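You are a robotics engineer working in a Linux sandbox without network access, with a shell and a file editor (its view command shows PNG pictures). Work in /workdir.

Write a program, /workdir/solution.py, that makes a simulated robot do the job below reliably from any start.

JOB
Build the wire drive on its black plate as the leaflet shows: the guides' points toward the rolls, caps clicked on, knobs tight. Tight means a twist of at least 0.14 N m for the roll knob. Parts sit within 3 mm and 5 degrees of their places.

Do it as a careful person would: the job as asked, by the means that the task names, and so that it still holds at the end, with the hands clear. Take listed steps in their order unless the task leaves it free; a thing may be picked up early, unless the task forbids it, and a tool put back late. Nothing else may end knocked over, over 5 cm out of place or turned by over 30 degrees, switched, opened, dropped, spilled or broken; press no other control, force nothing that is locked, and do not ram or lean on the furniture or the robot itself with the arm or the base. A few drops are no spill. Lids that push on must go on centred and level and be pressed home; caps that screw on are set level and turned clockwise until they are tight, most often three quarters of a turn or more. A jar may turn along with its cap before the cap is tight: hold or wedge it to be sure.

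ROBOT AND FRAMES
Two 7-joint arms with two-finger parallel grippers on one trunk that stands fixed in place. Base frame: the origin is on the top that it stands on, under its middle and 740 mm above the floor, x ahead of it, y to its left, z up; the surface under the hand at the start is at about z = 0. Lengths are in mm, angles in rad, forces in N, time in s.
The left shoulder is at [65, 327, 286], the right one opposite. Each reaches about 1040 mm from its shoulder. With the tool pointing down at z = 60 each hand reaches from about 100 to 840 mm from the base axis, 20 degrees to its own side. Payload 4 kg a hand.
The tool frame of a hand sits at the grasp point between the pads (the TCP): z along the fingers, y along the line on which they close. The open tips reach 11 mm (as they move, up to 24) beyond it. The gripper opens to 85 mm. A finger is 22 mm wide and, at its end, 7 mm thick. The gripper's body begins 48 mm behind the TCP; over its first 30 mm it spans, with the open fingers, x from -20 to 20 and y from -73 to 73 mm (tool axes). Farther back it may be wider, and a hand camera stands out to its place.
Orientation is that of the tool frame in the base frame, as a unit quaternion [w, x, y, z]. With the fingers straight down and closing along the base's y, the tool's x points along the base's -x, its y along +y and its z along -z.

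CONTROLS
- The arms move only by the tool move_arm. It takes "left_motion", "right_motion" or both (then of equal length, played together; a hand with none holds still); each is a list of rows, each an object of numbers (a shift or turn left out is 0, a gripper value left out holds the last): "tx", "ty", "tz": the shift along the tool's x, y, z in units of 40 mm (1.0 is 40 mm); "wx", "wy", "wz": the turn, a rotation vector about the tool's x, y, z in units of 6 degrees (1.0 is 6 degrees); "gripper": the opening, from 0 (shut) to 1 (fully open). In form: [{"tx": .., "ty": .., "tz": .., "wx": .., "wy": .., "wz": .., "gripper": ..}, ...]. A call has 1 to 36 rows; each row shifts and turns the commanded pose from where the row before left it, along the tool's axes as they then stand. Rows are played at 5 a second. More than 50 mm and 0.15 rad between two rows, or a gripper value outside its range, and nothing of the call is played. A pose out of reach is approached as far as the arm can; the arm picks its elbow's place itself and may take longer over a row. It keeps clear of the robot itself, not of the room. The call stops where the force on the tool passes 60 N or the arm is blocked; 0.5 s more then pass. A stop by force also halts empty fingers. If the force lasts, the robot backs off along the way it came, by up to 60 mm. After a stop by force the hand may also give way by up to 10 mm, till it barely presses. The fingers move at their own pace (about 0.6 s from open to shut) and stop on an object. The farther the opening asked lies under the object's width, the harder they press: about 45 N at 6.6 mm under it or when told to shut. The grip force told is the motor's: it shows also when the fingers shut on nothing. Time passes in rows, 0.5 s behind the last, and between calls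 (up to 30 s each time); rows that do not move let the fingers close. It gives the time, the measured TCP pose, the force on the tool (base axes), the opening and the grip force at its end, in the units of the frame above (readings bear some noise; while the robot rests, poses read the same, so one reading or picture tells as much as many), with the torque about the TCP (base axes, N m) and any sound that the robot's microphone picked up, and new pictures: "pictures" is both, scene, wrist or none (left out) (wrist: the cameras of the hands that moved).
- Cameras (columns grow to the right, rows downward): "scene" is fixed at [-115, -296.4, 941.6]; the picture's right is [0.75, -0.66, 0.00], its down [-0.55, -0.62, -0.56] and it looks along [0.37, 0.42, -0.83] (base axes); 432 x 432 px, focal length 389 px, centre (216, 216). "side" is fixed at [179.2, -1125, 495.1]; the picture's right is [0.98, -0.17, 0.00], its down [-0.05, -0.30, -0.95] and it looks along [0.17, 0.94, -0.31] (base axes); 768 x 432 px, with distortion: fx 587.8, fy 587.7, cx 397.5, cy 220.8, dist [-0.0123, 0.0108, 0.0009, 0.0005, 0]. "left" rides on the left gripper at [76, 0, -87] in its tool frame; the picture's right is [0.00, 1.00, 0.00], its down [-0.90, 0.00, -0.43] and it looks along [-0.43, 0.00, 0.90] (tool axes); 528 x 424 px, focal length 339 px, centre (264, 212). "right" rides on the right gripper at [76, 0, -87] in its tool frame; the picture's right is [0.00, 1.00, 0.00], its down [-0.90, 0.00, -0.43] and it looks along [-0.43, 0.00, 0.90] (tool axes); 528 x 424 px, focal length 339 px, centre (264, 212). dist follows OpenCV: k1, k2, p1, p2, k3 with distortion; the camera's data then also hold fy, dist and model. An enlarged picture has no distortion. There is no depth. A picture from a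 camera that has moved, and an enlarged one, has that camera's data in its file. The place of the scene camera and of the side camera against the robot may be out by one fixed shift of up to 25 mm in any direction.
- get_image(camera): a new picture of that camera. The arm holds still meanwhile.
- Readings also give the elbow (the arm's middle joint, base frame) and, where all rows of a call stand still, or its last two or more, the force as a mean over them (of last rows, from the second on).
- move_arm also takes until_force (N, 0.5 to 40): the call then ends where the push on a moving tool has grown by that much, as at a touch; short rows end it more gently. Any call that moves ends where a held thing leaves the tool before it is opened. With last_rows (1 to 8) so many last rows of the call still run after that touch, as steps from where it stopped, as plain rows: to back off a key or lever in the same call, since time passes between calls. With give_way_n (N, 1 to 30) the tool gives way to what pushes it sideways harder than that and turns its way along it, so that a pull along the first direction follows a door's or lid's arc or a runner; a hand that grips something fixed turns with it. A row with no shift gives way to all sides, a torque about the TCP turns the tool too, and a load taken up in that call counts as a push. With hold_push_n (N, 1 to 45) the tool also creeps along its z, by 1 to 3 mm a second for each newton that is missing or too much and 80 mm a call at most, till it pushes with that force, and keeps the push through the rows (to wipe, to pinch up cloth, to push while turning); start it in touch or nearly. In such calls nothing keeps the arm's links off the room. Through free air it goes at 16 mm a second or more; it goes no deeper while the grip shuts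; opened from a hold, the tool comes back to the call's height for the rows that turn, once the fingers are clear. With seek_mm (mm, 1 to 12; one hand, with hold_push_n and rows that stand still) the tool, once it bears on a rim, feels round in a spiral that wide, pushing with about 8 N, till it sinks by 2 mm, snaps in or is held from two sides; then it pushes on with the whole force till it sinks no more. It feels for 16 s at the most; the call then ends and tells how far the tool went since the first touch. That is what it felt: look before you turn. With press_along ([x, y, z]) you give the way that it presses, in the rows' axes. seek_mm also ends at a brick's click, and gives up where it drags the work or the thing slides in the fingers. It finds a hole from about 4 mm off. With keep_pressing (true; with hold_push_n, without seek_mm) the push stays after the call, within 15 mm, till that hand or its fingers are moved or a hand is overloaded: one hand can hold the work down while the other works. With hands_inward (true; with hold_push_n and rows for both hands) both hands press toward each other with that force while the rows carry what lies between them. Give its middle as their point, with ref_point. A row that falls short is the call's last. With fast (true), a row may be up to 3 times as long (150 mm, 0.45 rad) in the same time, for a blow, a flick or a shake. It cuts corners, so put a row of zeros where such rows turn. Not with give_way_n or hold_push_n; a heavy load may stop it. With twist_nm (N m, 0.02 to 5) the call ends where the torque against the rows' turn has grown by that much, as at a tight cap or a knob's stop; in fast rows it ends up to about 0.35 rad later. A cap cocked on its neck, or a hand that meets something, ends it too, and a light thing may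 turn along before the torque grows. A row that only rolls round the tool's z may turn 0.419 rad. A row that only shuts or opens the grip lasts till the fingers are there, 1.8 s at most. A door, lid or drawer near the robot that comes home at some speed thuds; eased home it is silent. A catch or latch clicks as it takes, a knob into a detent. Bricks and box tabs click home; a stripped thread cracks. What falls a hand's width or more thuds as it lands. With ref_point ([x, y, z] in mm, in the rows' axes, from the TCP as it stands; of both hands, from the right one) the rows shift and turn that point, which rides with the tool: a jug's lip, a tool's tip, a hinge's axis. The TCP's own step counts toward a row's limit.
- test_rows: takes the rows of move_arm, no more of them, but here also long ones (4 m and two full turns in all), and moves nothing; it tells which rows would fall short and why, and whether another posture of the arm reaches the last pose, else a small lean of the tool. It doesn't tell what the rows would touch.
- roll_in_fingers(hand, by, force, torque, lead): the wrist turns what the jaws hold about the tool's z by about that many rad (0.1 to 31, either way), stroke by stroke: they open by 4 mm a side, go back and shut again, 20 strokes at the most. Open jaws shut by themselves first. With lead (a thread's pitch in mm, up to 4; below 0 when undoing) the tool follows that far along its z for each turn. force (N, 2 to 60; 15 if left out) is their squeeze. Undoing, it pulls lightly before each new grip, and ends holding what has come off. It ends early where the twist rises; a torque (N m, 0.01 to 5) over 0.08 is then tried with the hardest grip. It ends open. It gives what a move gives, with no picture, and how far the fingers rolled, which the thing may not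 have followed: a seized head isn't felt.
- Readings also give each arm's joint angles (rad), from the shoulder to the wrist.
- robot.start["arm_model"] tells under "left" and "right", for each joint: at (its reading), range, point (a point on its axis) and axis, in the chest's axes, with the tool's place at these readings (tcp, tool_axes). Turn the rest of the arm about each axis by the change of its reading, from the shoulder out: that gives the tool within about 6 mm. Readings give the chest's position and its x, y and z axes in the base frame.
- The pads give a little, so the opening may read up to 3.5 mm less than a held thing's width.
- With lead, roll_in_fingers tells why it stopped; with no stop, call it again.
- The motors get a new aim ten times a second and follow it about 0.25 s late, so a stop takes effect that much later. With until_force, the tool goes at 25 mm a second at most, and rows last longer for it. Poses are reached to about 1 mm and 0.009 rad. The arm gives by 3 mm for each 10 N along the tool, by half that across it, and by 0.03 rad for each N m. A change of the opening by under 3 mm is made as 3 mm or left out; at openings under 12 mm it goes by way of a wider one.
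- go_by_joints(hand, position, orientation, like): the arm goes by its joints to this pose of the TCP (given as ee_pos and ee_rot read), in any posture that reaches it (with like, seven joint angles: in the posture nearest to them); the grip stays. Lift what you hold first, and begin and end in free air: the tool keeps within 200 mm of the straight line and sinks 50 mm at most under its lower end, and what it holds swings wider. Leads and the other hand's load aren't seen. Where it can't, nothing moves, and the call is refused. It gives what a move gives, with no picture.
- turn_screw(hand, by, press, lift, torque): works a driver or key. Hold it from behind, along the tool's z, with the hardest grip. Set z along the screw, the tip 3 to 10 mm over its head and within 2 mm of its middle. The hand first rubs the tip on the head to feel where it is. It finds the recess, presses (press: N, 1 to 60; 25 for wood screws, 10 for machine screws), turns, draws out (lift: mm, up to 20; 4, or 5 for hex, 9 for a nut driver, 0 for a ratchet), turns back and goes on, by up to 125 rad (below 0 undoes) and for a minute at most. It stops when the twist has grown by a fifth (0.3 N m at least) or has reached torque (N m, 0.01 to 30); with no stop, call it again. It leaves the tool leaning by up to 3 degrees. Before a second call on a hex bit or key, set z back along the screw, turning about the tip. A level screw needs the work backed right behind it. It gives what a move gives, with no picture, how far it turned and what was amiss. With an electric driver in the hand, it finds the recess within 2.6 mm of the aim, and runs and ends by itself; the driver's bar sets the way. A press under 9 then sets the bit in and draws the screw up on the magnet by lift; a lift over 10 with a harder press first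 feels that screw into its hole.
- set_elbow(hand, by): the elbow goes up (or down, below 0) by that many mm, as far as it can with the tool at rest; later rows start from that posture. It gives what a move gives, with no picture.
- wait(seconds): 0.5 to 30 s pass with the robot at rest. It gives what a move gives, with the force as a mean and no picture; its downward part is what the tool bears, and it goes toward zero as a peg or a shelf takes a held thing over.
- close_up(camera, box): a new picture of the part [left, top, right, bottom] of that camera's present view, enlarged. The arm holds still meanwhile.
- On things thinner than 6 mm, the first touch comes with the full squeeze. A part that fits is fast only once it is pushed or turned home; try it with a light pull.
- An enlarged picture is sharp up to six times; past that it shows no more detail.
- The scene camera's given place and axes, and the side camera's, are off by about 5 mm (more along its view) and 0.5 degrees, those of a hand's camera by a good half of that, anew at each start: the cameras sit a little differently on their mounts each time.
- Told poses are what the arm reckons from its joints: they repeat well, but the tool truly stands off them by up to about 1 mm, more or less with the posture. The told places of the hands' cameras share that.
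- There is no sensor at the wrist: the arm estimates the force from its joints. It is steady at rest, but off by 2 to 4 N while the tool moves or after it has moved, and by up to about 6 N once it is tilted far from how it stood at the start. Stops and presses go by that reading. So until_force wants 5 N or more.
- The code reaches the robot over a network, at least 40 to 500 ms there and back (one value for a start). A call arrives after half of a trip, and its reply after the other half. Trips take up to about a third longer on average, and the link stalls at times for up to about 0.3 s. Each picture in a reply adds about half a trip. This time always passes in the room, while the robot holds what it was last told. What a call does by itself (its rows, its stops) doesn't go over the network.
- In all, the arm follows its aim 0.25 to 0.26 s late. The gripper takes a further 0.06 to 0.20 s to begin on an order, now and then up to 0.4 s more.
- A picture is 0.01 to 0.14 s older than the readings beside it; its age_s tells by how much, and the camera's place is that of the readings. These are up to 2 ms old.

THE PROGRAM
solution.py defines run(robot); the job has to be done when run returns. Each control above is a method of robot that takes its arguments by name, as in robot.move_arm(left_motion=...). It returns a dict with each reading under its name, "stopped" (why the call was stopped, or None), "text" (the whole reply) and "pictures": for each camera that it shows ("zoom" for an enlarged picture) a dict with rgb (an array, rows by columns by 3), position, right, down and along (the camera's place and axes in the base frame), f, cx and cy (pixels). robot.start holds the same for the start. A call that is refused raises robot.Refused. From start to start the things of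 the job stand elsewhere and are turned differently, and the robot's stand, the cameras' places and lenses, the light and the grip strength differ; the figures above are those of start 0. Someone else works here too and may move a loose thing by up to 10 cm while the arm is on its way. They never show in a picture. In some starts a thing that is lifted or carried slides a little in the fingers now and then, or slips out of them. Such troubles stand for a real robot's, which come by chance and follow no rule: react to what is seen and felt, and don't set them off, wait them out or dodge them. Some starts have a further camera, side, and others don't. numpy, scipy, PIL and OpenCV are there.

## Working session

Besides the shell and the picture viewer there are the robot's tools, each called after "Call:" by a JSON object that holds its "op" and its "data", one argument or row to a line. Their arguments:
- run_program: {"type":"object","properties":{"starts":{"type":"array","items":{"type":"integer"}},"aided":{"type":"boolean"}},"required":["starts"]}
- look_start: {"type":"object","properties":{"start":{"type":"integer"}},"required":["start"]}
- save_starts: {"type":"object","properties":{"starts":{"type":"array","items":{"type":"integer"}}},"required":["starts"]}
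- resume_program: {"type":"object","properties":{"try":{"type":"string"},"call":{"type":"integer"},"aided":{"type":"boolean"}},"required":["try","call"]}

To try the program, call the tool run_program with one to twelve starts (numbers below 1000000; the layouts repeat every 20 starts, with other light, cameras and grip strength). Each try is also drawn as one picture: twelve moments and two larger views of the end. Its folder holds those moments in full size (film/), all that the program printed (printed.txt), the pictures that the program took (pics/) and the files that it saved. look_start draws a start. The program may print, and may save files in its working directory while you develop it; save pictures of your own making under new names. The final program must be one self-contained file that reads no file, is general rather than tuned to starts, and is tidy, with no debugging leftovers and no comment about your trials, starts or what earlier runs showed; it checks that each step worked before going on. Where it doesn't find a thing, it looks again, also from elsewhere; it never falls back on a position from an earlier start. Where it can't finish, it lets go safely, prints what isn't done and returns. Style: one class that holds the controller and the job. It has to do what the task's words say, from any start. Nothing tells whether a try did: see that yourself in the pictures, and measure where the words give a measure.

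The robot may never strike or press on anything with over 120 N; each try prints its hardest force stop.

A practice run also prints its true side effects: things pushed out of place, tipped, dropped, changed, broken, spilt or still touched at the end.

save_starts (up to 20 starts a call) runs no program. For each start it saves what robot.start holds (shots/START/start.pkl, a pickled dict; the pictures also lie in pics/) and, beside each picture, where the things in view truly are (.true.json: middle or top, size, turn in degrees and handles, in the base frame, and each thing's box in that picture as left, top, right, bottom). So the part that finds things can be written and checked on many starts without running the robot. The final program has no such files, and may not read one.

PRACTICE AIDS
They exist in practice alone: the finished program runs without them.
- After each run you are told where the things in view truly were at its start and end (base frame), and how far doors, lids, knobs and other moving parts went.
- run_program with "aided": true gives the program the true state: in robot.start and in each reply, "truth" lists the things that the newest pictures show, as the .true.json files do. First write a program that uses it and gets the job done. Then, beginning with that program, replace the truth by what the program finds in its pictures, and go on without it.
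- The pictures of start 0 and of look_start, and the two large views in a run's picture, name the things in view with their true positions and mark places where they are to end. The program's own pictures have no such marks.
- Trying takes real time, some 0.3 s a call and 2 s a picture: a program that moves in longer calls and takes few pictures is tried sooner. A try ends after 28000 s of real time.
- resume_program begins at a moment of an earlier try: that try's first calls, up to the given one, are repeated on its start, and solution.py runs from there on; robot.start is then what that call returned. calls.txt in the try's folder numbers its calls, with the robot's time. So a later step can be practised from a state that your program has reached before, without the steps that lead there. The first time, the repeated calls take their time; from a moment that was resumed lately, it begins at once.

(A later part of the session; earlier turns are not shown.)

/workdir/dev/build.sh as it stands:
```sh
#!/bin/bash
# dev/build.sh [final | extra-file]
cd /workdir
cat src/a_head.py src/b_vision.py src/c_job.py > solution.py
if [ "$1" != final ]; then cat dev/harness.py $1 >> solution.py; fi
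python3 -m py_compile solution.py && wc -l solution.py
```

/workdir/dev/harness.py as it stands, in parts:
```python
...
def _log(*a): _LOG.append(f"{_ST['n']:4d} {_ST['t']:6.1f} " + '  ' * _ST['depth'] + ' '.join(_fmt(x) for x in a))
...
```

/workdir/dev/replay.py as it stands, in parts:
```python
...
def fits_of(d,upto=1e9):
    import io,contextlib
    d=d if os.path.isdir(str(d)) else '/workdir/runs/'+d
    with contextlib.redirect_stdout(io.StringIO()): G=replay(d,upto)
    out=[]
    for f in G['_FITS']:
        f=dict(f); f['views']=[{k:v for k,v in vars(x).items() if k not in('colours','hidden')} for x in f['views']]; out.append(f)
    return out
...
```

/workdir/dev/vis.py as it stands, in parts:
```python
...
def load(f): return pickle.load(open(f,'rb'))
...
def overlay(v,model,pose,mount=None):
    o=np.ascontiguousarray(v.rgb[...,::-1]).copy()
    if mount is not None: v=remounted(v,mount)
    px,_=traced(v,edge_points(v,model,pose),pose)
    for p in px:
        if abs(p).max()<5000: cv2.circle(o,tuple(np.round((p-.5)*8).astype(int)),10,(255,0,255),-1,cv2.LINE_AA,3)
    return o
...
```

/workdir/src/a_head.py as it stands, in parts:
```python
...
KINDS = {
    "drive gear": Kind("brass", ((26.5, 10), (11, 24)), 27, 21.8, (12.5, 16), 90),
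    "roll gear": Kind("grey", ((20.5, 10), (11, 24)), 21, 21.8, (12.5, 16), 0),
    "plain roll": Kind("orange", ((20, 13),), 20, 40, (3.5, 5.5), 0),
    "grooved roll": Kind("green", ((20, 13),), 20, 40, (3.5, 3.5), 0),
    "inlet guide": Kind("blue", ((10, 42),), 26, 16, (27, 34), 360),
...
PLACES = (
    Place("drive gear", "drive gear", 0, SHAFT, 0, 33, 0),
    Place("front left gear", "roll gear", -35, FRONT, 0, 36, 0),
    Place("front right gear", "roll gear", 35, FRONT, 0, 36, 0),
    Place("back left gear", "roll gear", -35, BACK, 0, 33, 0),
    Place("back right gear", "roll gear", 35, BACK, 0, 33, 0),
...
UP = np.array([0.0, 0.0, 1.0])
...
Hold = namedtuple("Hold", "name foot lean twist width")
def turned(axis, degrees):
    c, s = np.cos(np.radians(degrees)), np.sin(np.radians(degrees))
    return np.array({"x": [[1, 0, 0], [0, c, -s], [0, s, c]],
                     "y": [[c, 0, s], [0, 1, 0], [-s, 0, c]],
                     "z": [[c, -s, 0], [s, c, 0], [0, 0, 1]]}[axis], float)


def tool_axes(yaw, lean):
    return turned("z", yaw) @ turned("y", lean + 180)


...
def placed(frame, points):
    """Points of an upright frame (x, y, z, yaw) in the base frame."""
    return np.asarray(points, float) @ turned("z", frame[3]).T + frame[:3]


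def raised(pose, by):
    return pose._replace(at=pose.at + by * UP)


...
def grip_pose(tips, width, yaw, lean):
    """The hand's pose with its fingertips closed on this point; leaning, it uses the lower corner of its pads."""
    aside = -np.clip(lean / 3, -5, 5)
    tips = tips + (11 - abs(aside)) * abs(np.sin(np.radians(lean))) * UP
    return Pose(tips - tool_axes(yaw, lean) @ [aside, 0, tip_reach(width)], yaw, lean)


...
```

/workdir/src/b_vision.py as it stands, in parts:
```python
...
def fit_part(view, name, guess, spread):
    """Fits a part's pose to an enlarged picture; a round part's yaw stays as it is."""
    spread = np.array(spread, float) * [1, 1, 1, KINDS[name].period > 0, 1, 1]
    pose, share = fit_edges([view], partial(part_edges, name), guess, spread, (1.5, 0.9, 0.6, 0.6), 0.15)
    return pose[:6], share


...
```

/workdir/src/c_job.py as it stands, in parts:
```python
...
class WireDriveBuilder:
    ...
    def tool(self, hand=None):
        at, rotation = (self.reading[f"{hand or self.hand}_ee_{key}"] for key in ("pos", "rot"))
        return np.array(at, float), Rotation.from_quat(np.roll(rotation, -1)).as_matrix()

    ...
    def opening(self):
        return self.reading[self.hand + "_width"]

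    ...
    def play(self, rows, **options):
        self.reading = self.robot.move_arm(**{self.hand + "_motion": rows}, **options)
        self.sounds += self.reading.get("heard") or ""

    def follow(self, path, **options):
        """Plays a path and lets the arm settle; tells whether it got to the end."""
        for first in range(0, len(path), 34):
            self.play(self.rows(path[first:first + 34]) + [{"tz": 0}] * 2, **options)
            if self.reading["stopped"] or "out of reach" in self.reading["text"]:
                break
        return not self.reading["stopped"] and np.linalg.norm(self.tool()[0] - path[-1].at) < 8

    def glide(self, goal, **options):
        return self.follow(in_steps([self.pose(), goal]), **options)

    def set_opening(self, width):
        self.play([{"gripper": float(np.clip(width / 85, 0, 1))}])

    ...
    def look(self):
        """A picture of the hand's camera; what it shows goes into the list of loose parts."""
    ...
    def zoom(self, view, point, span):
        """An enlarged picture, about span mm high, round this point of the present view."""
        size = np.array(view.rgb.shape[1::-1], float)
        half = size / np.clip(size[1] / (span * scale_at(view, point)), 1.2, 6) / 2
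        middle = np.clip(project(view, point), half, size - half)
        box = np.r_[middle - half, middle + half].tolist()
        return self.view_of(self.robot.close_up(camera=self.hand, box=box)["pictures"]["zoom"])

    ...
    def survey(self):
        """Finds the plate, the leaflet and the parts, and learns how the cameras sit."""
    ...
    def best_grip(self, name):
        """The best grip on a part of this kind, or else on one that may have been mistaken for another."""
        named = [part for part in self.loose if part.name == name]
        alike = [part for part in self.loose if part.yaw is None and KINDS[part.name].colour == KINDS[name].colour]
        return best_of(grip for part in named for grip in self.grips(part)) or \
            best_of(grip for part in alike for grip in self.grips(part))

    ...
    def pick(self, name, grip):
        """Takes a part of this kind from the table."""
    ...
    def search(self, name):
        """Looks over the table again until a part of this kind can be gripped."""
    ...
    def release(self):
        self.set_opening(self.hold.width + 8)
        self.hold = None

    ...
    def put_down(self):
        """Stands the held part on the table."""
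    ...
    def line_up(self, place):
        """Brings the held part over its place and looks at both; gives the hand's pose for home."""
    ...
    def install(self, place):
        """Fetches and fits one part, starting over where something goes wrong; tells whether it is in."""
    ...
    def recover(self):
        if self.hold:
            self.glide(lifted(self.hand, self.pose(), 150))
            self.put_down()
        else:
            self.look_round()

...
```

```bash
cd /workdir; for s in 6 9 15 5; do echo == $s; cat runs/016_start$s/trials.txt; done; paste <(cat runs/016_start13/trials.txt) <(cat runs/016_start14/trials.txt) | column -t -s$'\t'; grep -n "slipped" -B22 runs/016_start9/log.txt | sed 's/ j [-0-9. ]*//' | grep -vE "get_image|close_up|TRAVEL" | cut -c1-190 | tail -16
```

```text
== 6
plain roll
8/3 z1 13.2 z2 -1.1 d 0.4,1.0 t 5 sh 1.00 ok
5/2 z1 -0.2 z2 -0.2 d 0.2,-0.3 t 0 sh 0.98 ok
8/1.5 z1 13.5 z2 -0.1 d 0.5,1.3 t 4 sh 0.94 ok
8/3 z1 13.3 z2 8.8 d -1.1,-0.4 t 11 sh 0.45 BAD
END the plain roll doesn't show in the fingers as it should
== 9
plain roll
8/3 z1 0.2 z2 0.2 d 0.3,0.6 t 0 sh 0.99 ok
5/2 z1 13.6 z2 -0.0 d 0.0,-0.3 t 9 sh 0.99 ok
8/1.5 z1 -0.0 z2 -0.0 d -0.0,0.1 t 0 sh 0.97 ok
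8/3 z1 -0.2 z2 -0.2 d -0.0,0.3 t 0 sh 0.95 ok
5/2 z1 -0.1 z2 -0.1 d -0.5,0.3 t 0 sh 0.99 ok
8/1.5 z1 -0.1 z2 -0.1 d 0.2,0.6 t 0 sh 0.99 ok
8/3 z1 -0.2 z2 -0.2 d -0.5,-0.2 t 0 sh 0.98 ok
5/2 z1 13.5 z2 -0.0 d -0.4,-0.6 t 4 sh 0.97 ok
8/1.5 z1 13.5 z2 -0.0 d 0.7,0.1 t 5 sh 0.96 ok
END the plain roll slipped out of the fingers
== 15
plain roll
8/3 z1 13.4 z2 5.4 d 0.5,0.5 t 6 sh 0.94 ok
5/2 z1 13.6 z2 0.1 d 0.5,0.1 t 4 sh 0.95 ok
8/1.5 z1 13.5 z2 8.1 d -0.3,0.3 t 4 sh 0.51 BAD
END the plain roll doesn't show in the fingers as it should
== 5
plain roll
8/3 z1 13.7 z2 -0.5 d 1.0,-0.0 t 4 sh 0.97 ok
5/2 z1 0.1 z2 0.1 d 0.4,-0.1 t 0 sh 0.95 ok
8/1.5 z1 13.5 z2 -0.5 d 0.9,0.8 t 6 sh 0.95 ok
8/3 z1 13.3 z2 7.6 d -0.8,0.3 t 5 sh 0.45 BAD
5/2 z1 14.8 z2 7.7 d 0.3,0.3 t 3 sh 0.50 BAD
8/1.5 z1 7.9 z2 0.0 d 0.7,1.0 t 4 sh 0.94 ok
8/3 z1 0.1 z2 0.1 d 0.1,-0.2 t 0 sh 0.96 ok
5/2 z1 0.1 z2 0.1 d -0.6,0.1 t 0 sh 0.93 ok
8/1.5 z1 -0.1 z2 -0.1 d -0.5,0.0 t 0 sh 0.96 ok
8/3 z1 0.1 z2 0.1 d 0.1,0.4 t 0 sh 0.95 ok
5/2 z1 13.6 z2 0.1 d -1.0,-0.3 t 9 sh 0.99 ok
8/1.5 z1 13.2 z2 -0.6 d -0.2,-0.3 t 3 sh 0.97 ok
8/3 z1 0.1 z2 0.1 d 0.1,-0.0 t 0 sh 0.98 ok
5/2 z1 0.0 z2 0.0 d 0.2,0.4 t 0 sh 0.97 ok
8/1.5 z1 -0.0 z2 -0.0 d 0.2,0.3 t 0 sh 0.98 ok
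8/3 z1 13.5 z2 8.1 d -1.0,1.0 t 7 sh 0.46 BAD
5/2 z1 -0.4 z2 -0.4 d -0.0,0.3 t 0 sh 0.51 BAD
END the plain roll doesn't show in the fingers as it should
439- 242  411.9 > move l 3  [414.2 24.9 102.9] F [0.3 -0.4 0.4] w 39.1
440- 243  414.4 > move l 25 {'until_force': 5} [414.8 24.9 99.0] F [1.5 0.1 1.7] w 39.1{'stopped': 'stopped in row 9 (left hand): the force on the tool changed by as much'}
441- 244  419.8 > move l 4 {'hold_push_n': 8, 'seek_mm': 1.5} [413.9 25.4 85.5] F [-0.2 0.1 1.8] w 39.1{'stopped': 'stopped in row 4 (left hand): it sank and bears again, or is held from', '
442- 244  419.8   TEXT [t: 419.8 the left tool went since the first touch: [-1.0, 0.4, -13.6] stopped in row 4 (left hand): it sank and bears again, or is held from two sides; the commanded 
443- 245  421.0 > move l 1  [413.9 25.4 85.4] F [-0.1 -0.1 1.2] w 47.5
444- 246  422.5 > move l 4  [413.9 25.9 137.6] F [1.4 -0.1 -0.4] w 47.5
447- 248  422.5 fit_edges plain roll [414.34  25.48  60.07   0.     0.     0.  ] d [-0.33 -0.19  0.07  0.    0.    0.  ] share 0.96
448- 248  422.5 TRIAL 8/1.5 z1 13.5 z2 -0.0 d 0.7,0.1 t 5 sh 0.96 ok
449- 249  424.7 > move l 3  [414.7 25.4 105.1] F [-1.1 -0.4 -0.2] w 47.5
450- 250  426.6 > move l 3 {'until_force': 10} [414.2 25.6 85.1] F [0.3 0.6 0.9] w 47.5
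451- 251  428.2 > move l 1  [414.4 25.6 85.3] F [0.2 0.9 1.1] w 39.1
452- 252  430.7 > move l 11  [414.9 25.5 103.3] F [-0.7 -0.3 -0.8] w 18.7{'stopped': 'stopped in row 10 (left hand): the held thing left the tool; the comma'}
453- 253  432.0 > move l 3  [415.1 25.2 103.4] F [16.2 -15.2 -48.5] w 7.9
454- 253  432.0 LINE_UP left plain roll
456- 254  433.8     > move l 3  [415.5 25.1 103.8] F [-1.4 -1.0 0.7] w 7.9{'stopped': 'stopped in row 3 (left hand): the arm was blocked (hand on something o', 'stops so far': 1}
457: 254  433.8   !! the plain roll slipped out of the fingersbash: column: command not found
```

```bash
cd /workdir; paste runs/016_start13/trials.txt runs/016_start14/trials.txt; cat > /tmp/t4.py <<'E'
import sys; sys.path.insert(0,'/workdir/dev')
from vis import *
from replay import fits_of
ims=[]
for r in (6,15,5):
    F=fits_of(f'016_start{r}')
    for f in F:
        if 'roll'==f['name'][-4:] and f['spread'][2]==1 and f['share']<0.7:
            v=SimpleNamespace(**f['views'][0]); ims.append(overlay(v,partial(part_edges,f['name']),np.array(f['guess'],float)))
print(len(ims)); ims=(ims*2)[:6]
cv2.imwrite('/tmp/m.png',np.vstack([np.hstack(ims[:3]),np.hstack(ims[3:6])]))
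E
python3 /tmp/t4.py
```

```text
grooved roll	grooved roll
8/3 z1 -0.1 z2 -0.1 d -0.3,0.2 t 0 sh 0.98 ok	8/3 z1 -0.1 z2 -0.1 d -0.0,0.5 t 0 sh 0.88 ok
5/2 z1 13.1 z2 -0.2 d -0.2,0.9 t 5 sh 0.99 ok	5/2 z1 -0.1 z2 -0.1 d -0.3,0.3 t 0 sh 0.95 ok
8/1.5 z1 0.1 z2 0.1 d 0.4,-0.3 t 0 sh 0.99 ok	8/1.5 z1 12.8 z2 -2.0 d -0.0,-0.6 t 18 sh 0.85 ok
8/3 z1 13.7 z2 0.2 d -0.3,1.3 t 4 sh 0.95 ok	8/3 z1 -0.2 z2 -0.2 d -0.5,-0.4 t 0 sh 0.82 ok
5/2 z1 13.3 z2 0.0 d 0.9,-0.5 t 8 sh 0.95 ok	5/2 z1 -0.0 z2 -0.0 d 0.2,-0.2 t 0 sh 0.80 ok
8/1.5 z1 13.5 z2 0.1 d 1.0,0.1 t 5 sh 0.96 ok	8/1.5 z1 0.1 z2 0.1 d 0.1,0.2 t 0 sh 0.88 ok
8/3 z1 13.6 z2 0.1 d 1.1,0.4 t 5 sh 0.96 ok	8/3 z1 13.6 z2 6.5 d 1.5,-0.2 t 6 sh 0.95 ok
5/2 z1 13.7 z2 0.1 d 0.9,-0.1 t 10 sh 0.97 ok	5/2 z1 0.1 z2 0.1 d -0.1,-0.0 t 0 sh 0.81 ok
8/1.5 z1 13.7 z2 0.1 d 0.8,0.5 t 5 sh 0.97 ok	8/1.5 z1 -0.2 z2 -0.2 d 0.3,0.2 t 0 sh 0.88 ok
8/3 z1 13.8 z2 0.0 d 1.2,0.2 t 6 sh 0.95 ok	8/3 z1 0.1 z2 0.1 d 0.5,-0.2 t 0 sh 0.82 ok
5/2 z1 13.5 z2 -0.0 d 0.8,0.3 t 10 sh 0.89 ok	5/2 z1 0.0 z2 0.0 d 0.0,-0.0 t 0 sh 0.88 ok
8/1.5 z1 13.5 z2 -0.2 d 0.6,1.2 t 10 sh 0.97 ok	8/1.5 z1 13.1 z2 -0.6 d 1.4,0.3 t 4 sh 0.86 ok
8/3 z1 13.3 z2 -0.2 d 1.3,0.2 t 6 sh 0.93 ok	8/3 z1 12.9 z2 -0.8 d 1.1,0.4 t 10 sh 0.85 ok
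5/2 z1 13.7 z2 0.4 d 0.6,-0.2 t 5 sh 0.96 ok	5/2 z1 13.6 z2 0.1 d -0.4,0.9 t 5 sh 0.88 ok
8/1.5 z1 13.5 z2 -0.1 d 0.9,0.1 t 5 sh 0.93 ok	8/1.5 z1 -0.1 z2 -0.1 d -0.1,0.6 t 0 sh 0.94 ok
8/3 z1 13.2 z2 0.1 d 0.5,1.1 t 5 sh 0.93 ok	8/3 z1 4.0 z2 2.7 d 1.5,0.5 t 17 sh 0.88 ok
5/2 z1 13.4 z2 -0.2 d -0.8,-0.1 t 11 sh 0.99 ok	5/2 z1 13.4 z2 -0.0 d 0.5,-0.3 t 5 sh 0.92 ok
8/1.5 z1 13.5 z2 -0.0 d -0.7,0.2 t 4 sh 0.97 ok	8/1.5 z1 0.1 z2 0.1 d 0.7,-0.1 t 0 sh 0.91 ok
8/3 z1 13.4 z2 0.1 d 1.2,0.0 t 6 sh 0.93 ok	8/3 z1 13.5 z2 -0.3 d 1.3,0.2 t 4 sh 0.92 ok
5/2 z1 13.6 z2 -0.2 d 0.7,0.1 t 10 sh 0.97 ok	5/2 z1 13.5 z2 0.0 d 0.5,-1.0 t 4 sh 0.81 ok
8/1.5 z1 13.2 z2 -0.2 d 1.0,-0.2 t 5 sh 0.98 ok	8/1.5 z1 13.4 z2 -0.4 d 0.6,0.3 t 4 sh 0.81 ok
8/3 z1 13.7 z2 0.3 d 0.8,0.2 t 5 sh 0.92 ok	8/3 z1 13.6 z2 -0.2 d 1.3,0.7 t 6 sh 0.88 ok
5/2 z1 13.3 z2 -0.2 d 0.9,0.4 t 5 sh 0.94 ok	5/2 z1 0.2 z2 0.2 d 0.4,-0.9 t 0 sh 0.78 ok
8/1.5 z1 13.4 z2 -0.3 d 1.2,0.1 t 5 sh 0.93 ok	8/1.5 z1 13.6 z2 -0.2 d 0.6,-0.2 t 3 sh 0.86 ok
6
```

View /tmp/m.png

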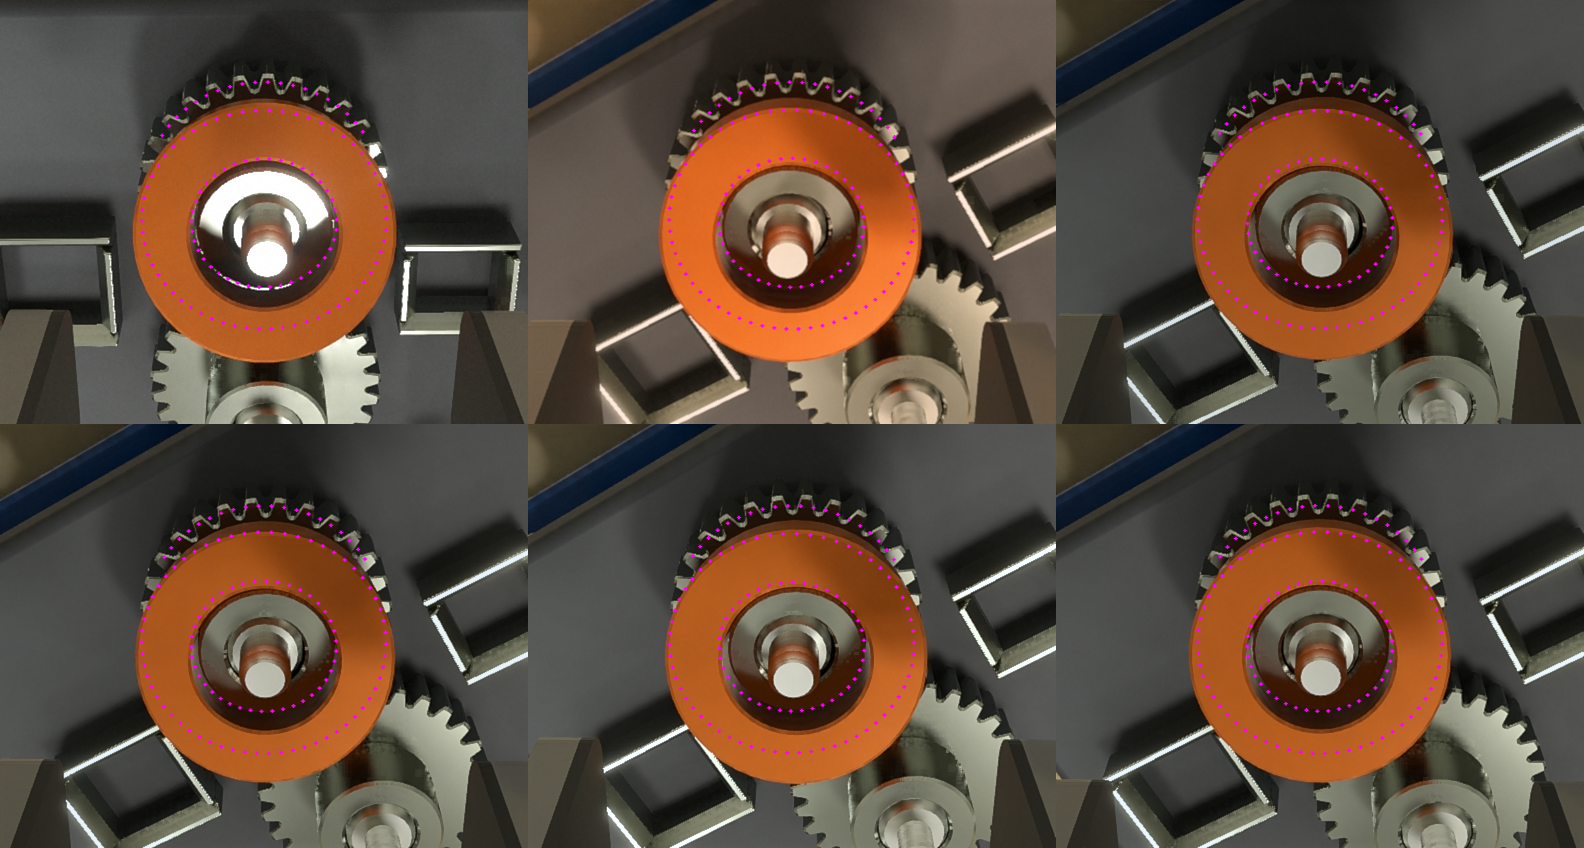

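```bash
cd /workdir; cat > /tmp/x2.py <<'E'
def _trial(b, place, off, res):
    home = b.line_up(place)
    start = raised(home, 14 + 3); start = start._replace(at=start.at + turned('z', home.yaw) @ [off, 0, 0])
    b.glide(raised(start, 5)); b.glide(start)
    path = [raised(start, -0.8 * k) for k in range(1, 24)]
    b.follow(path, until_force=5)
    Z = lambda: b.pose().at[2] - home.at[2]
    zs = [Z()]; t0 = b.reading['t']
    if Z() > 2:
        b.play([{"tz": 0}] * 4, hold_push_n=8, seek_mm=2.5); zs.append(Z())
    for k in range(2):
      if Z() > 2:
        middle = b.hold.foot + 6.5 * tool_axes(0, b.hold.lean)[2]
        b.play([{"wy": 0.2 * s} for s in [1] * 6 + [-1] * 12 + [1] * 6 + [0] * 3], hold_push_n=8, ref_point=middle.tolist()); zs.append(Z())
    t1 = b.reading['t'] - t0
    d = (b.pose().at - home.at) @ turned('z', home.yaw); z2 = Z()
    hold = b.hold
    b.release()
    b.glide(raised(b.pose(), 62 - place.z - z2))
    foot = placed(b.plate, place[2:5])
    close = b.zoom(b.look(), foot + 8 * UP, 70)
    pose, share = fit_part(close, place.kind, np.r_[foot, 0, 0, 0], [1, 1, 1, 3, 0, 0])
    ok = share > 0.7 and abs(pose[2] - foot[2]) < 1.5
    res.append(f"{off} z {np.round(zs,1)} d {d[0]:.1f},{d[1]:.1f} t {t1:.0f} sh {share:.2f} {'ok' if ok else 'BAD'}")
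    _log('TRIAL', res[-1])
    z = 0 if ok else 8
    g = grip_pose(foot + (z + 3.5) * UP, 40, home.yaw, 0)
    for _ in range(3):
        b.glide(raised(g, 20)); b.glide(g, until_force=10); b.set_opening(0)
        at, axes = b.tool()
        b.hold = Hold(place.kind, (foot + z * UP - at) @ axes * [1, 0, 1], b.pose().lean, 0, b.opening())
        if b.follow([raised(b.pose(), 2 * k) for k in range(1, 10)]): break
        b.set_opening(48)
    b.glide(raised(g, 50))
_MAIN = '''
b.survey(); res=[]
b.install(PLACES[3])
place = PLACES[5]
for _ in range(4):
    try:
        b.pick(place.kind, b.best_grip(place.kind) or b.search(place.kind))
        if abs(b.hold.lean) > 6: b.put_down(); continue
        break
    except RuntimeError: b.recover()
try:
    for k in range(22):
        _trial(b, place, [0.9,-0.9][k%2], res)
except RuntimeError as e: res.append('END '+str(e))
open('trials.txt','w').write(place.kind+'\\n'+'\\n'.join(res)+'\\n')
'''
E
dev/build.sh /tmp/x2.py
```

```text
1361 solution.py
```

Call:
{"op": "run_program", "data": {
  "starts": [6,9,15,5]
}}

```text
start 6: the program ran to its end; ended at 630 s after 434 calls; force stops 0; side effects: wd roll2 is still touched; picture: runs/017_start6/film.png
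truly, at the start (base frame, mm): drive gear middle [287.0, 296.0, 12.0], turned 134.0 degrees; roll gear middle [142.0, 373.0, 12.0], turned 104.0 degrees; grooved feed roll middle [294.0, -361.0, 7.0], turned -108.0 degrees; roll gear middle [110.0, 58.0, 12.0], turned 19.0 degrees; grooved feed roll middle [182.0, -135.0, 7.0], turned -106.0 degrees; roll gear middle [259.0, 402.0, 12.0], turned 52.0 degrees; plain feed roll middle [136.0, -39.0, 7.0], turned 94.0 degrees; roll gear middle [410.0, 197.0, 12.0], turned -98.0 degrees; plain feed roll middle [223.0, 34.0, 7.0], turned 82.0 degrees; inlet wire guide middle [487.0, 337.0, 21.0], turned 79.0 degrees; middle wire guide middle [319.0, 187.0, 21.0], turned -52.0 degrees; outlet wire guide middle [516.0, 425.0, 21.0], turned -48.0 degrees; roll knob middle [436.0, 137.0, 14.0], turned 50.0 degrees; roll knob middle [363.0, -160.0, 14.0], turned 110.0 degrees; axle cap middle [224.0, -254.0, 8.0], turned -100.0 degrees; axle cap middle [374.0, -239.0, 8.0], turned -97.0 degrees
truly, at the end (base frame, mm): drive gear middle [287.0, 296.0, 12.0], turned 134.0 degrees; roll gear middle [142.0, 373.0, 12.0], turned 104.0 degrees; grooved feed roll middle [294.0, -361.0, 7.0], turned -108.0 degrees; roll gear middle [110.0, 58.0, 12.0], turned 19.0 degrees; grooved feed roll middle [182.0, -135.0, 7.0], turned -106.0 degrees; roll gear middle [259.0, 402.0, 12.0], turned 52.0 degrees; plain feed roll middle [365.0, 75.0, 116.0], turned 101.0 degrees; roll gear middle [364.0, 75.0, 62.0], turned -90.0 degrees; plain feed roll middle [223.0, 34.0, 7.0], turned 82.0 degrees; inlet wire guide middle [487.0, 337.0, 21.0], turned 79.0 degrees; middle wire guide middle [319.0, 187.0, 21.0], turned -52.0 degrees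; outlet wire guide middle [516.0, 425.0, 21.0], turned -48.0 degrees; roll knob middle [436.0, 137.0, 14.0], turned 50.0 degrees; roll knob middle [363.0, -160.0, 14.0], turned 110.0 degrees; axle cap middle [224.0, -254.0, 8.0], turned -100.0 degrees; axle cap middle [374.0, -239.0, 8.0], turned -97.0 degrees
calls 434 t 630.2 cpu 18 troubles []

start 9: the program ran to its end; ended at 232 s after 135 calls; force stops 0; side effects: none; picture: runs/017_start9/film.png
truly, at the start (base frame, mm): drive gear middle [298.0, 284.0, 12.0], turned 66.0 degrees; roll gear middle [266.0, -218.0, 12.0], turned 151.0 degrees; grooved feed roll middle [292.0, -300.0, 7.0], turned -98.0 degrees; roll gear middle [227.0, 255.0, 12.0], turned 4.0 degrees; grooved feed roll middle [516.0, -34.0, 7.0], turned 113.0 degrees; roll gear middle [622.0, 301.0, 12.0], turned -140.0 degrees; plain feed roll middle [232.0, -47.0, 7.0], turned -147.0 degrees; roll gear middle [275.0, 75.0, 12.0], turned 38.0 degrees; plain feed roll middle [513.0, -384.0, 7.0], turned -77.0 degrees; inlet wire guide middle [211.0, 110.0, 21.0], turned 122.0 degrees; middle wire guide middle [466.0, 342.0, 21.0], turned -174.0 degrees; outlet wire guide middle [148.0, 345.0, 21.0], turned -90.0 degrees; roll knob middle [379.0, -223.0, 14.0], turned -165.0 degrees; roll knob middle [312.0, -137.0, 14.0], turned 55.0 degrees; axle cap middle [205.0, -386.0, 8.0], turned 129.0 degrees; axle cap middle [455.0, -245.0, 8.0], turned -106.0 degrees
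truly, at the end (base frame, mm): drive gear middle [298.0, 284.0, 12.0], turned 66.0 degrees; roll gear middle [266.0, -218.0, 12.0], turned 151.0 degrees; grooved feed roll middle [292.0, -300.0, 7.0], turned -98.0 degrees; roll gear middle [414.0, 25.0, 62.0], turned 3.0 degrees; grooved feed roll middle [516.0, -34.0, 7.0], turned 113.0 degrees; roll gear middle [622.0, 301.0, 12.0], turned -140.0 degrees; plain feed roll middle [414.0, 25.0, 67.0], turned -142.0 degrees; roll gear middle [275.0, 75.0, 12.0], turned 38.0 degrees; plain feed roll middle [513.0, -384.0, 7.0], turned -77.0 degrees; inlet wire guide middle [211.0, 110.0, 21.0], turned 122.0 degrees; middle wire guide middle [466.0, 342.0, 21.0], turned -174.0 degrees; outlet wire guide middle [148.0, 345.0, 21.0], turned -90.0 degrees; roll knob middle [379.0, -223.0, 14.0], turned -165.0 degrees; roll knob middle [312.0, -137.0, 14.0], turned 55.0 degrees; axle cap middle [205.0, -386.0, 8.0], turned 129.0 degrees; axle cap middle [455.0, -245.0, 8.0], turned -106.0 degrees
calls 135 t 231.8 cpu 8 troubles [' the fingers missed the plain roll', " the hand can't reach the place of the left plain roll"]

start 15: the program ran to its end; ended at 798 s after 432 calls; force stops 0; side effects: wd roll3 is still touched; picture: runs/017_start15/film.png
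truly, at the start (base frame, mm): drive gear middle [558.0, 266.0, 12.0], turned 29.0 degrees; roll gear middle [251.0, 97.0, 12.0], turned -49.0 degrees; grooved feed roll middle [261.0, -215.0, 7.0], turned -36.0 degrees; roll gear middle [437.0, 423.0, 12.0], turned -89.0 degrees; grooved feed roll middle [189.0, -299.0, 7.0], turned -97.0 degrees; plain feed roll middle [187.0, -61.0, 7.0], turned -17.0 degrees; roll gear middle [232.0, 16.0, 12.0], turned 163.0 degrees; plain feed roll middle [377.0, -213.0, 7.0], turned -40.0 degrees; inlet wire guide middle [381.0, 172.0, 21.0], turned 58.0 degrees; middle wire guide middle [307.0, 160.0, 21.0], turned 114.0 degrees; outlet wire guide middle [337.0, 239.0, 21.0], turned 161.0 degrees; roll knob middle [197.0, -196.0, 14.0], turned -162.0 degrees; roll knob middle [482.0, -265.0, 14.0], turned -98.0 degrees; axle cap middle [213.0, -425.0, 8.0], turned -34.0 degrees; axle cap middle [352.0, -355.0, 8.0], turned -37.0 degrees; axle cap middle [361.0, -302.0, 8.0], turned 11.0 degrees
truly, at the end (base frame, mm): drive gear middle [558.0, 266.0, 12.0], turned 29.0 degrees; roll gear middle [251.0, 97.0, 12.0], turned -49.0 degrees; grooved feed roll middle [261.0, -215.0, 7.0], turned -36.0 degrees; roll gear middle [437.0, 423.0, 12.0], turned -89.0 degrees; grooved feed roll middle [189.0, -299.0, 7.0], turned -97.0 degrees; plain feed roll middle [187.0, -61.0, 7.0], turned -17.0 degrees; roll gear middle [415.0, 26.0, 62.0], turned 165.0 degrees; plain feed roll middle [414.0, 25.0, 117.0], turned -34.0 degrees; inlet wire guide middle [381.0, 172.0, 21.0], turned 58.0 degrees; middle wire guide middle [307.0, 160.0, 21.0], turned 114.0 degrees; outlet wire guide middle [337.0, 239.0, 21.0], turned 161.0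 degrees; roll knob middle [197.0, -196.0, 14.0], turned -162.0 degrees; roll knob middle [482.0, -265.0, 14.0], turned -98.0 degrees; axle cap middle [213.0, -425.0, 8.0], turned -34.0 degrees; axle cap middle [352.0, -355.0, 8.0], turned -37.0 degrees; axle cap middle [361.0, -302.0, 8.0], turned 11.0 degrees
calls 432 t 797.3 cpu 17 troubles []

start 5: the program ran to its end; ended at 663 s after 431 calls; force stops 0; side effects: wd roll2 is still touched; picture: runs/017_start5/film.png
truly, at the start (base frame, mm): drive gear middle [110.0, 174.0, 12.0], turned -155.0 degrees; roll gear middle [357.0, 376.0, 12.0], turned 36.0 degrees; grooved feed roll middle [192.0, -128.0, 7.0], turned 19.0 degrees; roll gear middle [360.0, 293.0, 12.0], turned 94.0 degrees; grooved feed roll middle [455.0, -99.0, 7.0], turned -49.0 degrees; roll gear middle [123.0, -38.0, 12.0], turned -91.0 degrees; plain feed roll middle [186.0, 85.0, 7.0], turned -43.0 degrees; roll gear middle [227.0, 401.0, 12.0], turned -161.0 degrees; plain feed roll middle [460.0, -311.0, 7.0], turned 34.0 degrees; inlet wire guide middle [187.0, 18.0, 21.0], turned 167.0 degrees; middle wire guide middle [572.0, 350.0, 21.0], turned 132.0 degrees; outlet wire guide middle [428.0, 250.0, 21.0], turned 82.0 degrees; roll knob middle [254.0, -272.0, 14.0], turned 94.0 degrees; roll knob middle [432.0, 95.0, 14.0], turned -106.0 degrees; axle cap middle [290.0, -175.0, 8.0], turned -57.0 degrees; axle cap middle [434.0, -193.0, 8.0], turned 18.0 degrees
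truly, at the end (base frame, mm): drive gear middle [110.0, 174.0, 12.0], turned -155.0 degrees; roll gear middle [357.0, 376.0, 12.0], turned 36.0 degrees; grooved feed roll middle [192.0, -128.0, 7.0], turned 19.0 degrees; roll gear middle [360.0, 293.0, 12.0], turned 94.0 degrees; grooved feed roll middle [455.0, -99.0, 7.0], turned -49.0 degrees; roll gear middle [364.0, 25.0, 62.0], turned -90.0 degrees; plain feed roll middle [364.0, 25.0, 116.0], turned -34.0 degrees; roll gear middle [227.0, 401.0, 12.0], turned -161.0 degrees; plain feed roll middle [460.0, -311.0, 7.0], turned 34.0 degrees; inlet wire guide middle [187.0, 18.0, 21.0], turned 167.0 degrees; middle wire guide middle [572.0, 350.0, 21.0], turned 132.0 degrees; outlet wire guide middle [428.0, 250.0, 21.0], turned 82.0 degrees; roll knob middle [254.0, -272.0, 14.0], turned 94.0 degrees; roll knob middle [432.0, 95.0, 14.0], turned -106.0 degrees; axle cap middle [290.0, -175.0, 8.0], turned -57.0 degrees; axle cap middle [434.0, -193.0, 8.0], turned 18.0 degrees
calls 431 t 663.3 cpu 18 troubles []
```

```bash
cd /workdir; paste runs/017_start6/trials.txt runs/017_start9/trials.txt;  paste runs/017_start15/trials.txt runs/017_start5/trials.txt
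```

```text
plain roll	plain roll
0.9 z [13.6 -0.4] d -0.2,1.5 t 4 sh 0.81 ok	0.9 z [13.6 -0.2] d -0.4,0.7 t 5 sh 0.95 ok
-0.9 z [13.1  7.  -2.6] d -0.9,-0.2 t 8 sh 0.97 ok	-0.9 z [13.5 -0. ] d 1.3,1.1 t 6 sh 0.59 BAD
0.9 z [13.6 -0.2] d -0.9,0.6 t 5 sh 1.00 ok	END the hand can't reach the place of the left plain roll
-0.9 z [13.5 -0.6] d 1.6,0.2 t 5 sh 0.95 ok	
0.9 z [13.3 -0.4] d -1.0,0.4 t 5 sh 0.99 ok	
-0.9 z [13.5 -0.3] d 0.1,1.4 t 5 sh 0.90 ok	
0.9 z [13.6 -0.5] d -0.1,1.3 t 4 sh 0.97 ok	
-0.9 z [13.3 -0.5] d 1.0,1.3 t 5 sh 0.85 ok	
0.9 z [13.5 -0.3] d 0.3,1.1 t 4 sh 0.86 ok	
-0.9 z [13.3 -0.2] d 1.4,0.6 t 5 sh 0.93 ok	
0.9 z [13.5 -0.4] d 1.4,0.6 t 5 sh 0.93 ok	
-0.9 z [13.4 -0.3] d 1.3,0.9 t 5 sh 0.93 ok	
0.9 z [13.5 -0.1] d 1.0,0.8 t 5 sh 0.92 ok	
-0.9 z [13.4 -0.5] d 1.2,0.9 t 5 sh 0.93 ok	
0.9 z [13.6  5.  -2.3] d 0.5,-0.3 t 11 sh 0.98 ok	
-0.9 z [13.7 -0.4] d 0.8,1.3 t 5 sh 0.90 ok	
0.9 z [13.6 -0.1] d -1.1,0.6 t 4 sh 0.93 ok	
-0.9 z [13.7 -0.5] d 0.4,1.0 t 6 sh 0.93 ok	
0.9 z [13.3 -0.1] d -0.2,0.8 t 4 sh 0.96 ok	
-0.9 z [13.2 -0.3] d 1.3,0.8 t 5 sh 0.84 ok	
0.9 z [-0.] d 0.9,0.2 t 0 sh 0.98 ok	
-0.9 z [13.5 -0.2] d 0.5,1.4 t 5 sh 0.88 ok	
plain roll	plain roll
0.9 z [12.9 -1. ] d 1.4,-0.7 t 3 sh 0.94 ok	0.9 z [ 5.1 -3.3] d 1.2,1.2 t 17 sh 0.95 ok
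-0.9 z [13.6 -0.2] d 1.6,0.8 t 6 sh 0.97 ok	-0.9 z [13.4 -0.9] d 0.8,0.7 t 7 sh 0.92 ok
0.9 z [13.2  6.  -1.6] d -0.4,-0.0 t 9 sh 0.95 ok	0.9 z [13.6 -0.3] d -1.0,0.3 t 5 sh 0.96 ok
-0.9 z [13.5 -0.2] d 2.0,-0.0 t 5 sh 0.97 ok	-0.9 z [13.6  8.5 -1.3] d -1.1,-0.3 t 9 sh 0.96 ok
0.9 z [0.4] d 0.9,-0.7 t 0 sh 0.92 ok	0.9 z [13.5 -0.8] d -0.7,-0.3 t 5 sh 0.95 ok
-0.9 z [13.7 -0.2] d 1.9,0.3 t 6 sh 0.94 ok	-0.9 z [13.5 -0.2] d 1.1,0.2 t 5 sh 0.95 ok
0.9 z [13.6 -0. ] d 1.7,0.7 t 6 sh 0.98 ok	0.9 z [13.6 -0.2] d 1.7,0.4 t 6 sh 0.96 ok
-0.9 z [13.7 -0.2] d 1.9,0.5 t 5 sh 0.96 ok	-0.9 z [13.7  0.1] d 1.2,0.6 t 5 sh 0.97 ok
0.9 z [13.6  8.  -1.7] d -0.1,0.2 t 12 sh 0.96 ok	0.9 z [13.5 -0.4] d -0.9,0.7 t 5 sh 0.97 ok
-0.9 z [13.8 -0.2] d 1.3,0.8 t 5 sh 0.93 ok	-0.9 z [13.4 -0.1] d 1.1,1.1 t 6 sh 0.96 ok
0.9 z [0.3] d 0.9,-0.1 t 0 sh 0.95 ok	0.9 z [13.3 -0.1] d 1.2,0.6 t 6 sh 0.96 ok
-0.9 z [13.3  0. ] d 1.4,0.6 t 5 sh 0.93 ok	-0.9 z [13.4 -0.2] d 0.7,-0.2 t 11 sh 0.95 ok
0.9 z [13.7 -0.1] d 1.9,0.8 t 6 sh 0.93 ok	0.9 z [13.6 -0.2] d 1.3,0.7 t 6 sh 0.93 ok
-0.9 z [13.7 -0.2] d 1.3,0.3 t 6 sh 0.86 ok	-0.9 z [13.3 -0.3] d 1.1,0.6 t 6 sh 0.97 ok
0.9 z [13.8 -0.2] d 1.5,0.5 t 6 sh 0.91 ok	0.9 z [13.5 -0.1] d -0.5,1.0 t 5 sh 0.97 ok
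-0.9 z [13.5 -0.4] d 2.1,0.3 t 6 sh 0.96 ok	-0.9 z [13.4 -0.2] d 1.2,0.7 t 5 sh 0.97 ok
0.9 z [13.4 -0.4] d 1.4,0.1 t 3 sh 0.98 ok	0.9 z [13.7  0.1] d 1.1,1.0 t 6 sh 0.93 ok
-0.9 z [13.7 -0. ] d 2.0,0.3 t 5 sh 0.96 ok	-0.9 z [13.4 -0.1] d 1.5,0.1 t 5 sh 0.97 ok
0.9 z [0.4] d 0.8,-0.5 t 0 sh 0.92 ok	0.9 z [-0.1] d 0.6,-0.4 t 0 sh 0.97 ok
-0.9 z [13.2 -0.1] d 1.9,0.5 t 6 sh 0.93 ok	-0.9 z [13.5 -0.3] d 1.1,0.9 t 6 sh 0.97 ok
0.9 z [12.7 -2.7] d 1.9,-1.1 t 18 sh 1.00 ok	0.9 z [0.1] d 0.8,0.1 t 0 sh 0.95 ok
-0.9 z [13.4 -0.2] d 1.8,0.4 t 5 sh 0.96 ok	-0.9 z [13.7  0.1] d 1.1,-0.2 t 5 sh 0.96 ok
```

```bash
cd /workdir; cat > /tmp/t4.py <<'E'
import sys; sys.path.insert(0,'/workdir/dev')
from vis import *
from replay import fits_of
ims=[]
F=[('17/9',f) for f in fits_of(f'017_start9')]
for s in range(5,17): F+=[(s,f) for f in load(f'/workdir/data/fits_015_start{s}.pkl')]
C=[(s,f) for s,f in F if f['name']!='plate' and f['spread'][2]==1]
for n in KINDS: 
    c=[f for s,f in C if f['name']==n]; print(n,len(c),np.sort([f['share'] for f in c])[:6],'maxd',np.max([abs(f['state'][:3]-f['guess'][:3]) for f in c],0))
for s,f in sorted(C,key=lambda x:x[1]['share'])[:6]:
    print(s,f['n'],f['name'],f['share'],f['state'][:3]-f['guess'][:3])
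    v=SimpleNamespace(**f['views'][0]); ims.append(overlay(v,partial(part_edges,f['name']),f['state'][:6]))
cv2.imwrite('/tmp/m.png',np.vstack([np.hstack(ims[:3]),np.hstack(ims[3:6])]))
E
python3 /tmp/t4.py
```

```text
drive gear 12 [0.61 0.88 0.89 0.9  0.9  0.91] maxd [0.83 0.66 0.2 ]
roll gear 49 [0.74 0.74 0.75 0.75 0.75 0.75] maxd [1.1  1.2  0.38]
plain roll 24 [0.59 0.59 0.76 0.82 0.83 0.88] maxd [1.04 1.02 0.74]
grooved roll 18 [0.49 0.68 0.77 0.82 0.83 0.85] maxd [0.89 1.15 0.74]
inlet guide 9 [0.79 0.85 0.91 0.94 0.95 0.97] maxd [0.75 1.19 0.57]
middle guide 9 [0.85 0.86 0.97 0.97 0.99 0.99] maxd [1.1  0.97 0.51]
outlet guide 9 [0.68 0.96 0.96 0.96 0.97 0.97] maxd [1.05 0.86 0.62]
cap 27 [0.97 0.97 0.99 0.99 0.99 0.99] maxd [1.22 0.97 0.87]
knob 18 [0.83 0.85 0.85 0.85 0.87 0.88] maxd [1.08 1.21 0.51]
8 222 grooved roll 0.49166666666666664 [-0.04  0.3  -0.08]
17/9 119 plain roll 0.5916666666666667 [-0.78  0.27  0.01]
10 171 plain roll 0.5916666666666667 [ 0.19  0.83 -0.36]
16 74 drive gear 0.6111111111111112 [ 0.68 -0.66 -0.2 ]
16 218 grooved roll 0.675 [ 0.85 -0.24  0.11]
16 316 outlet guide 0.6794871794871795 [ 1.03 -0.17  0.02]
```

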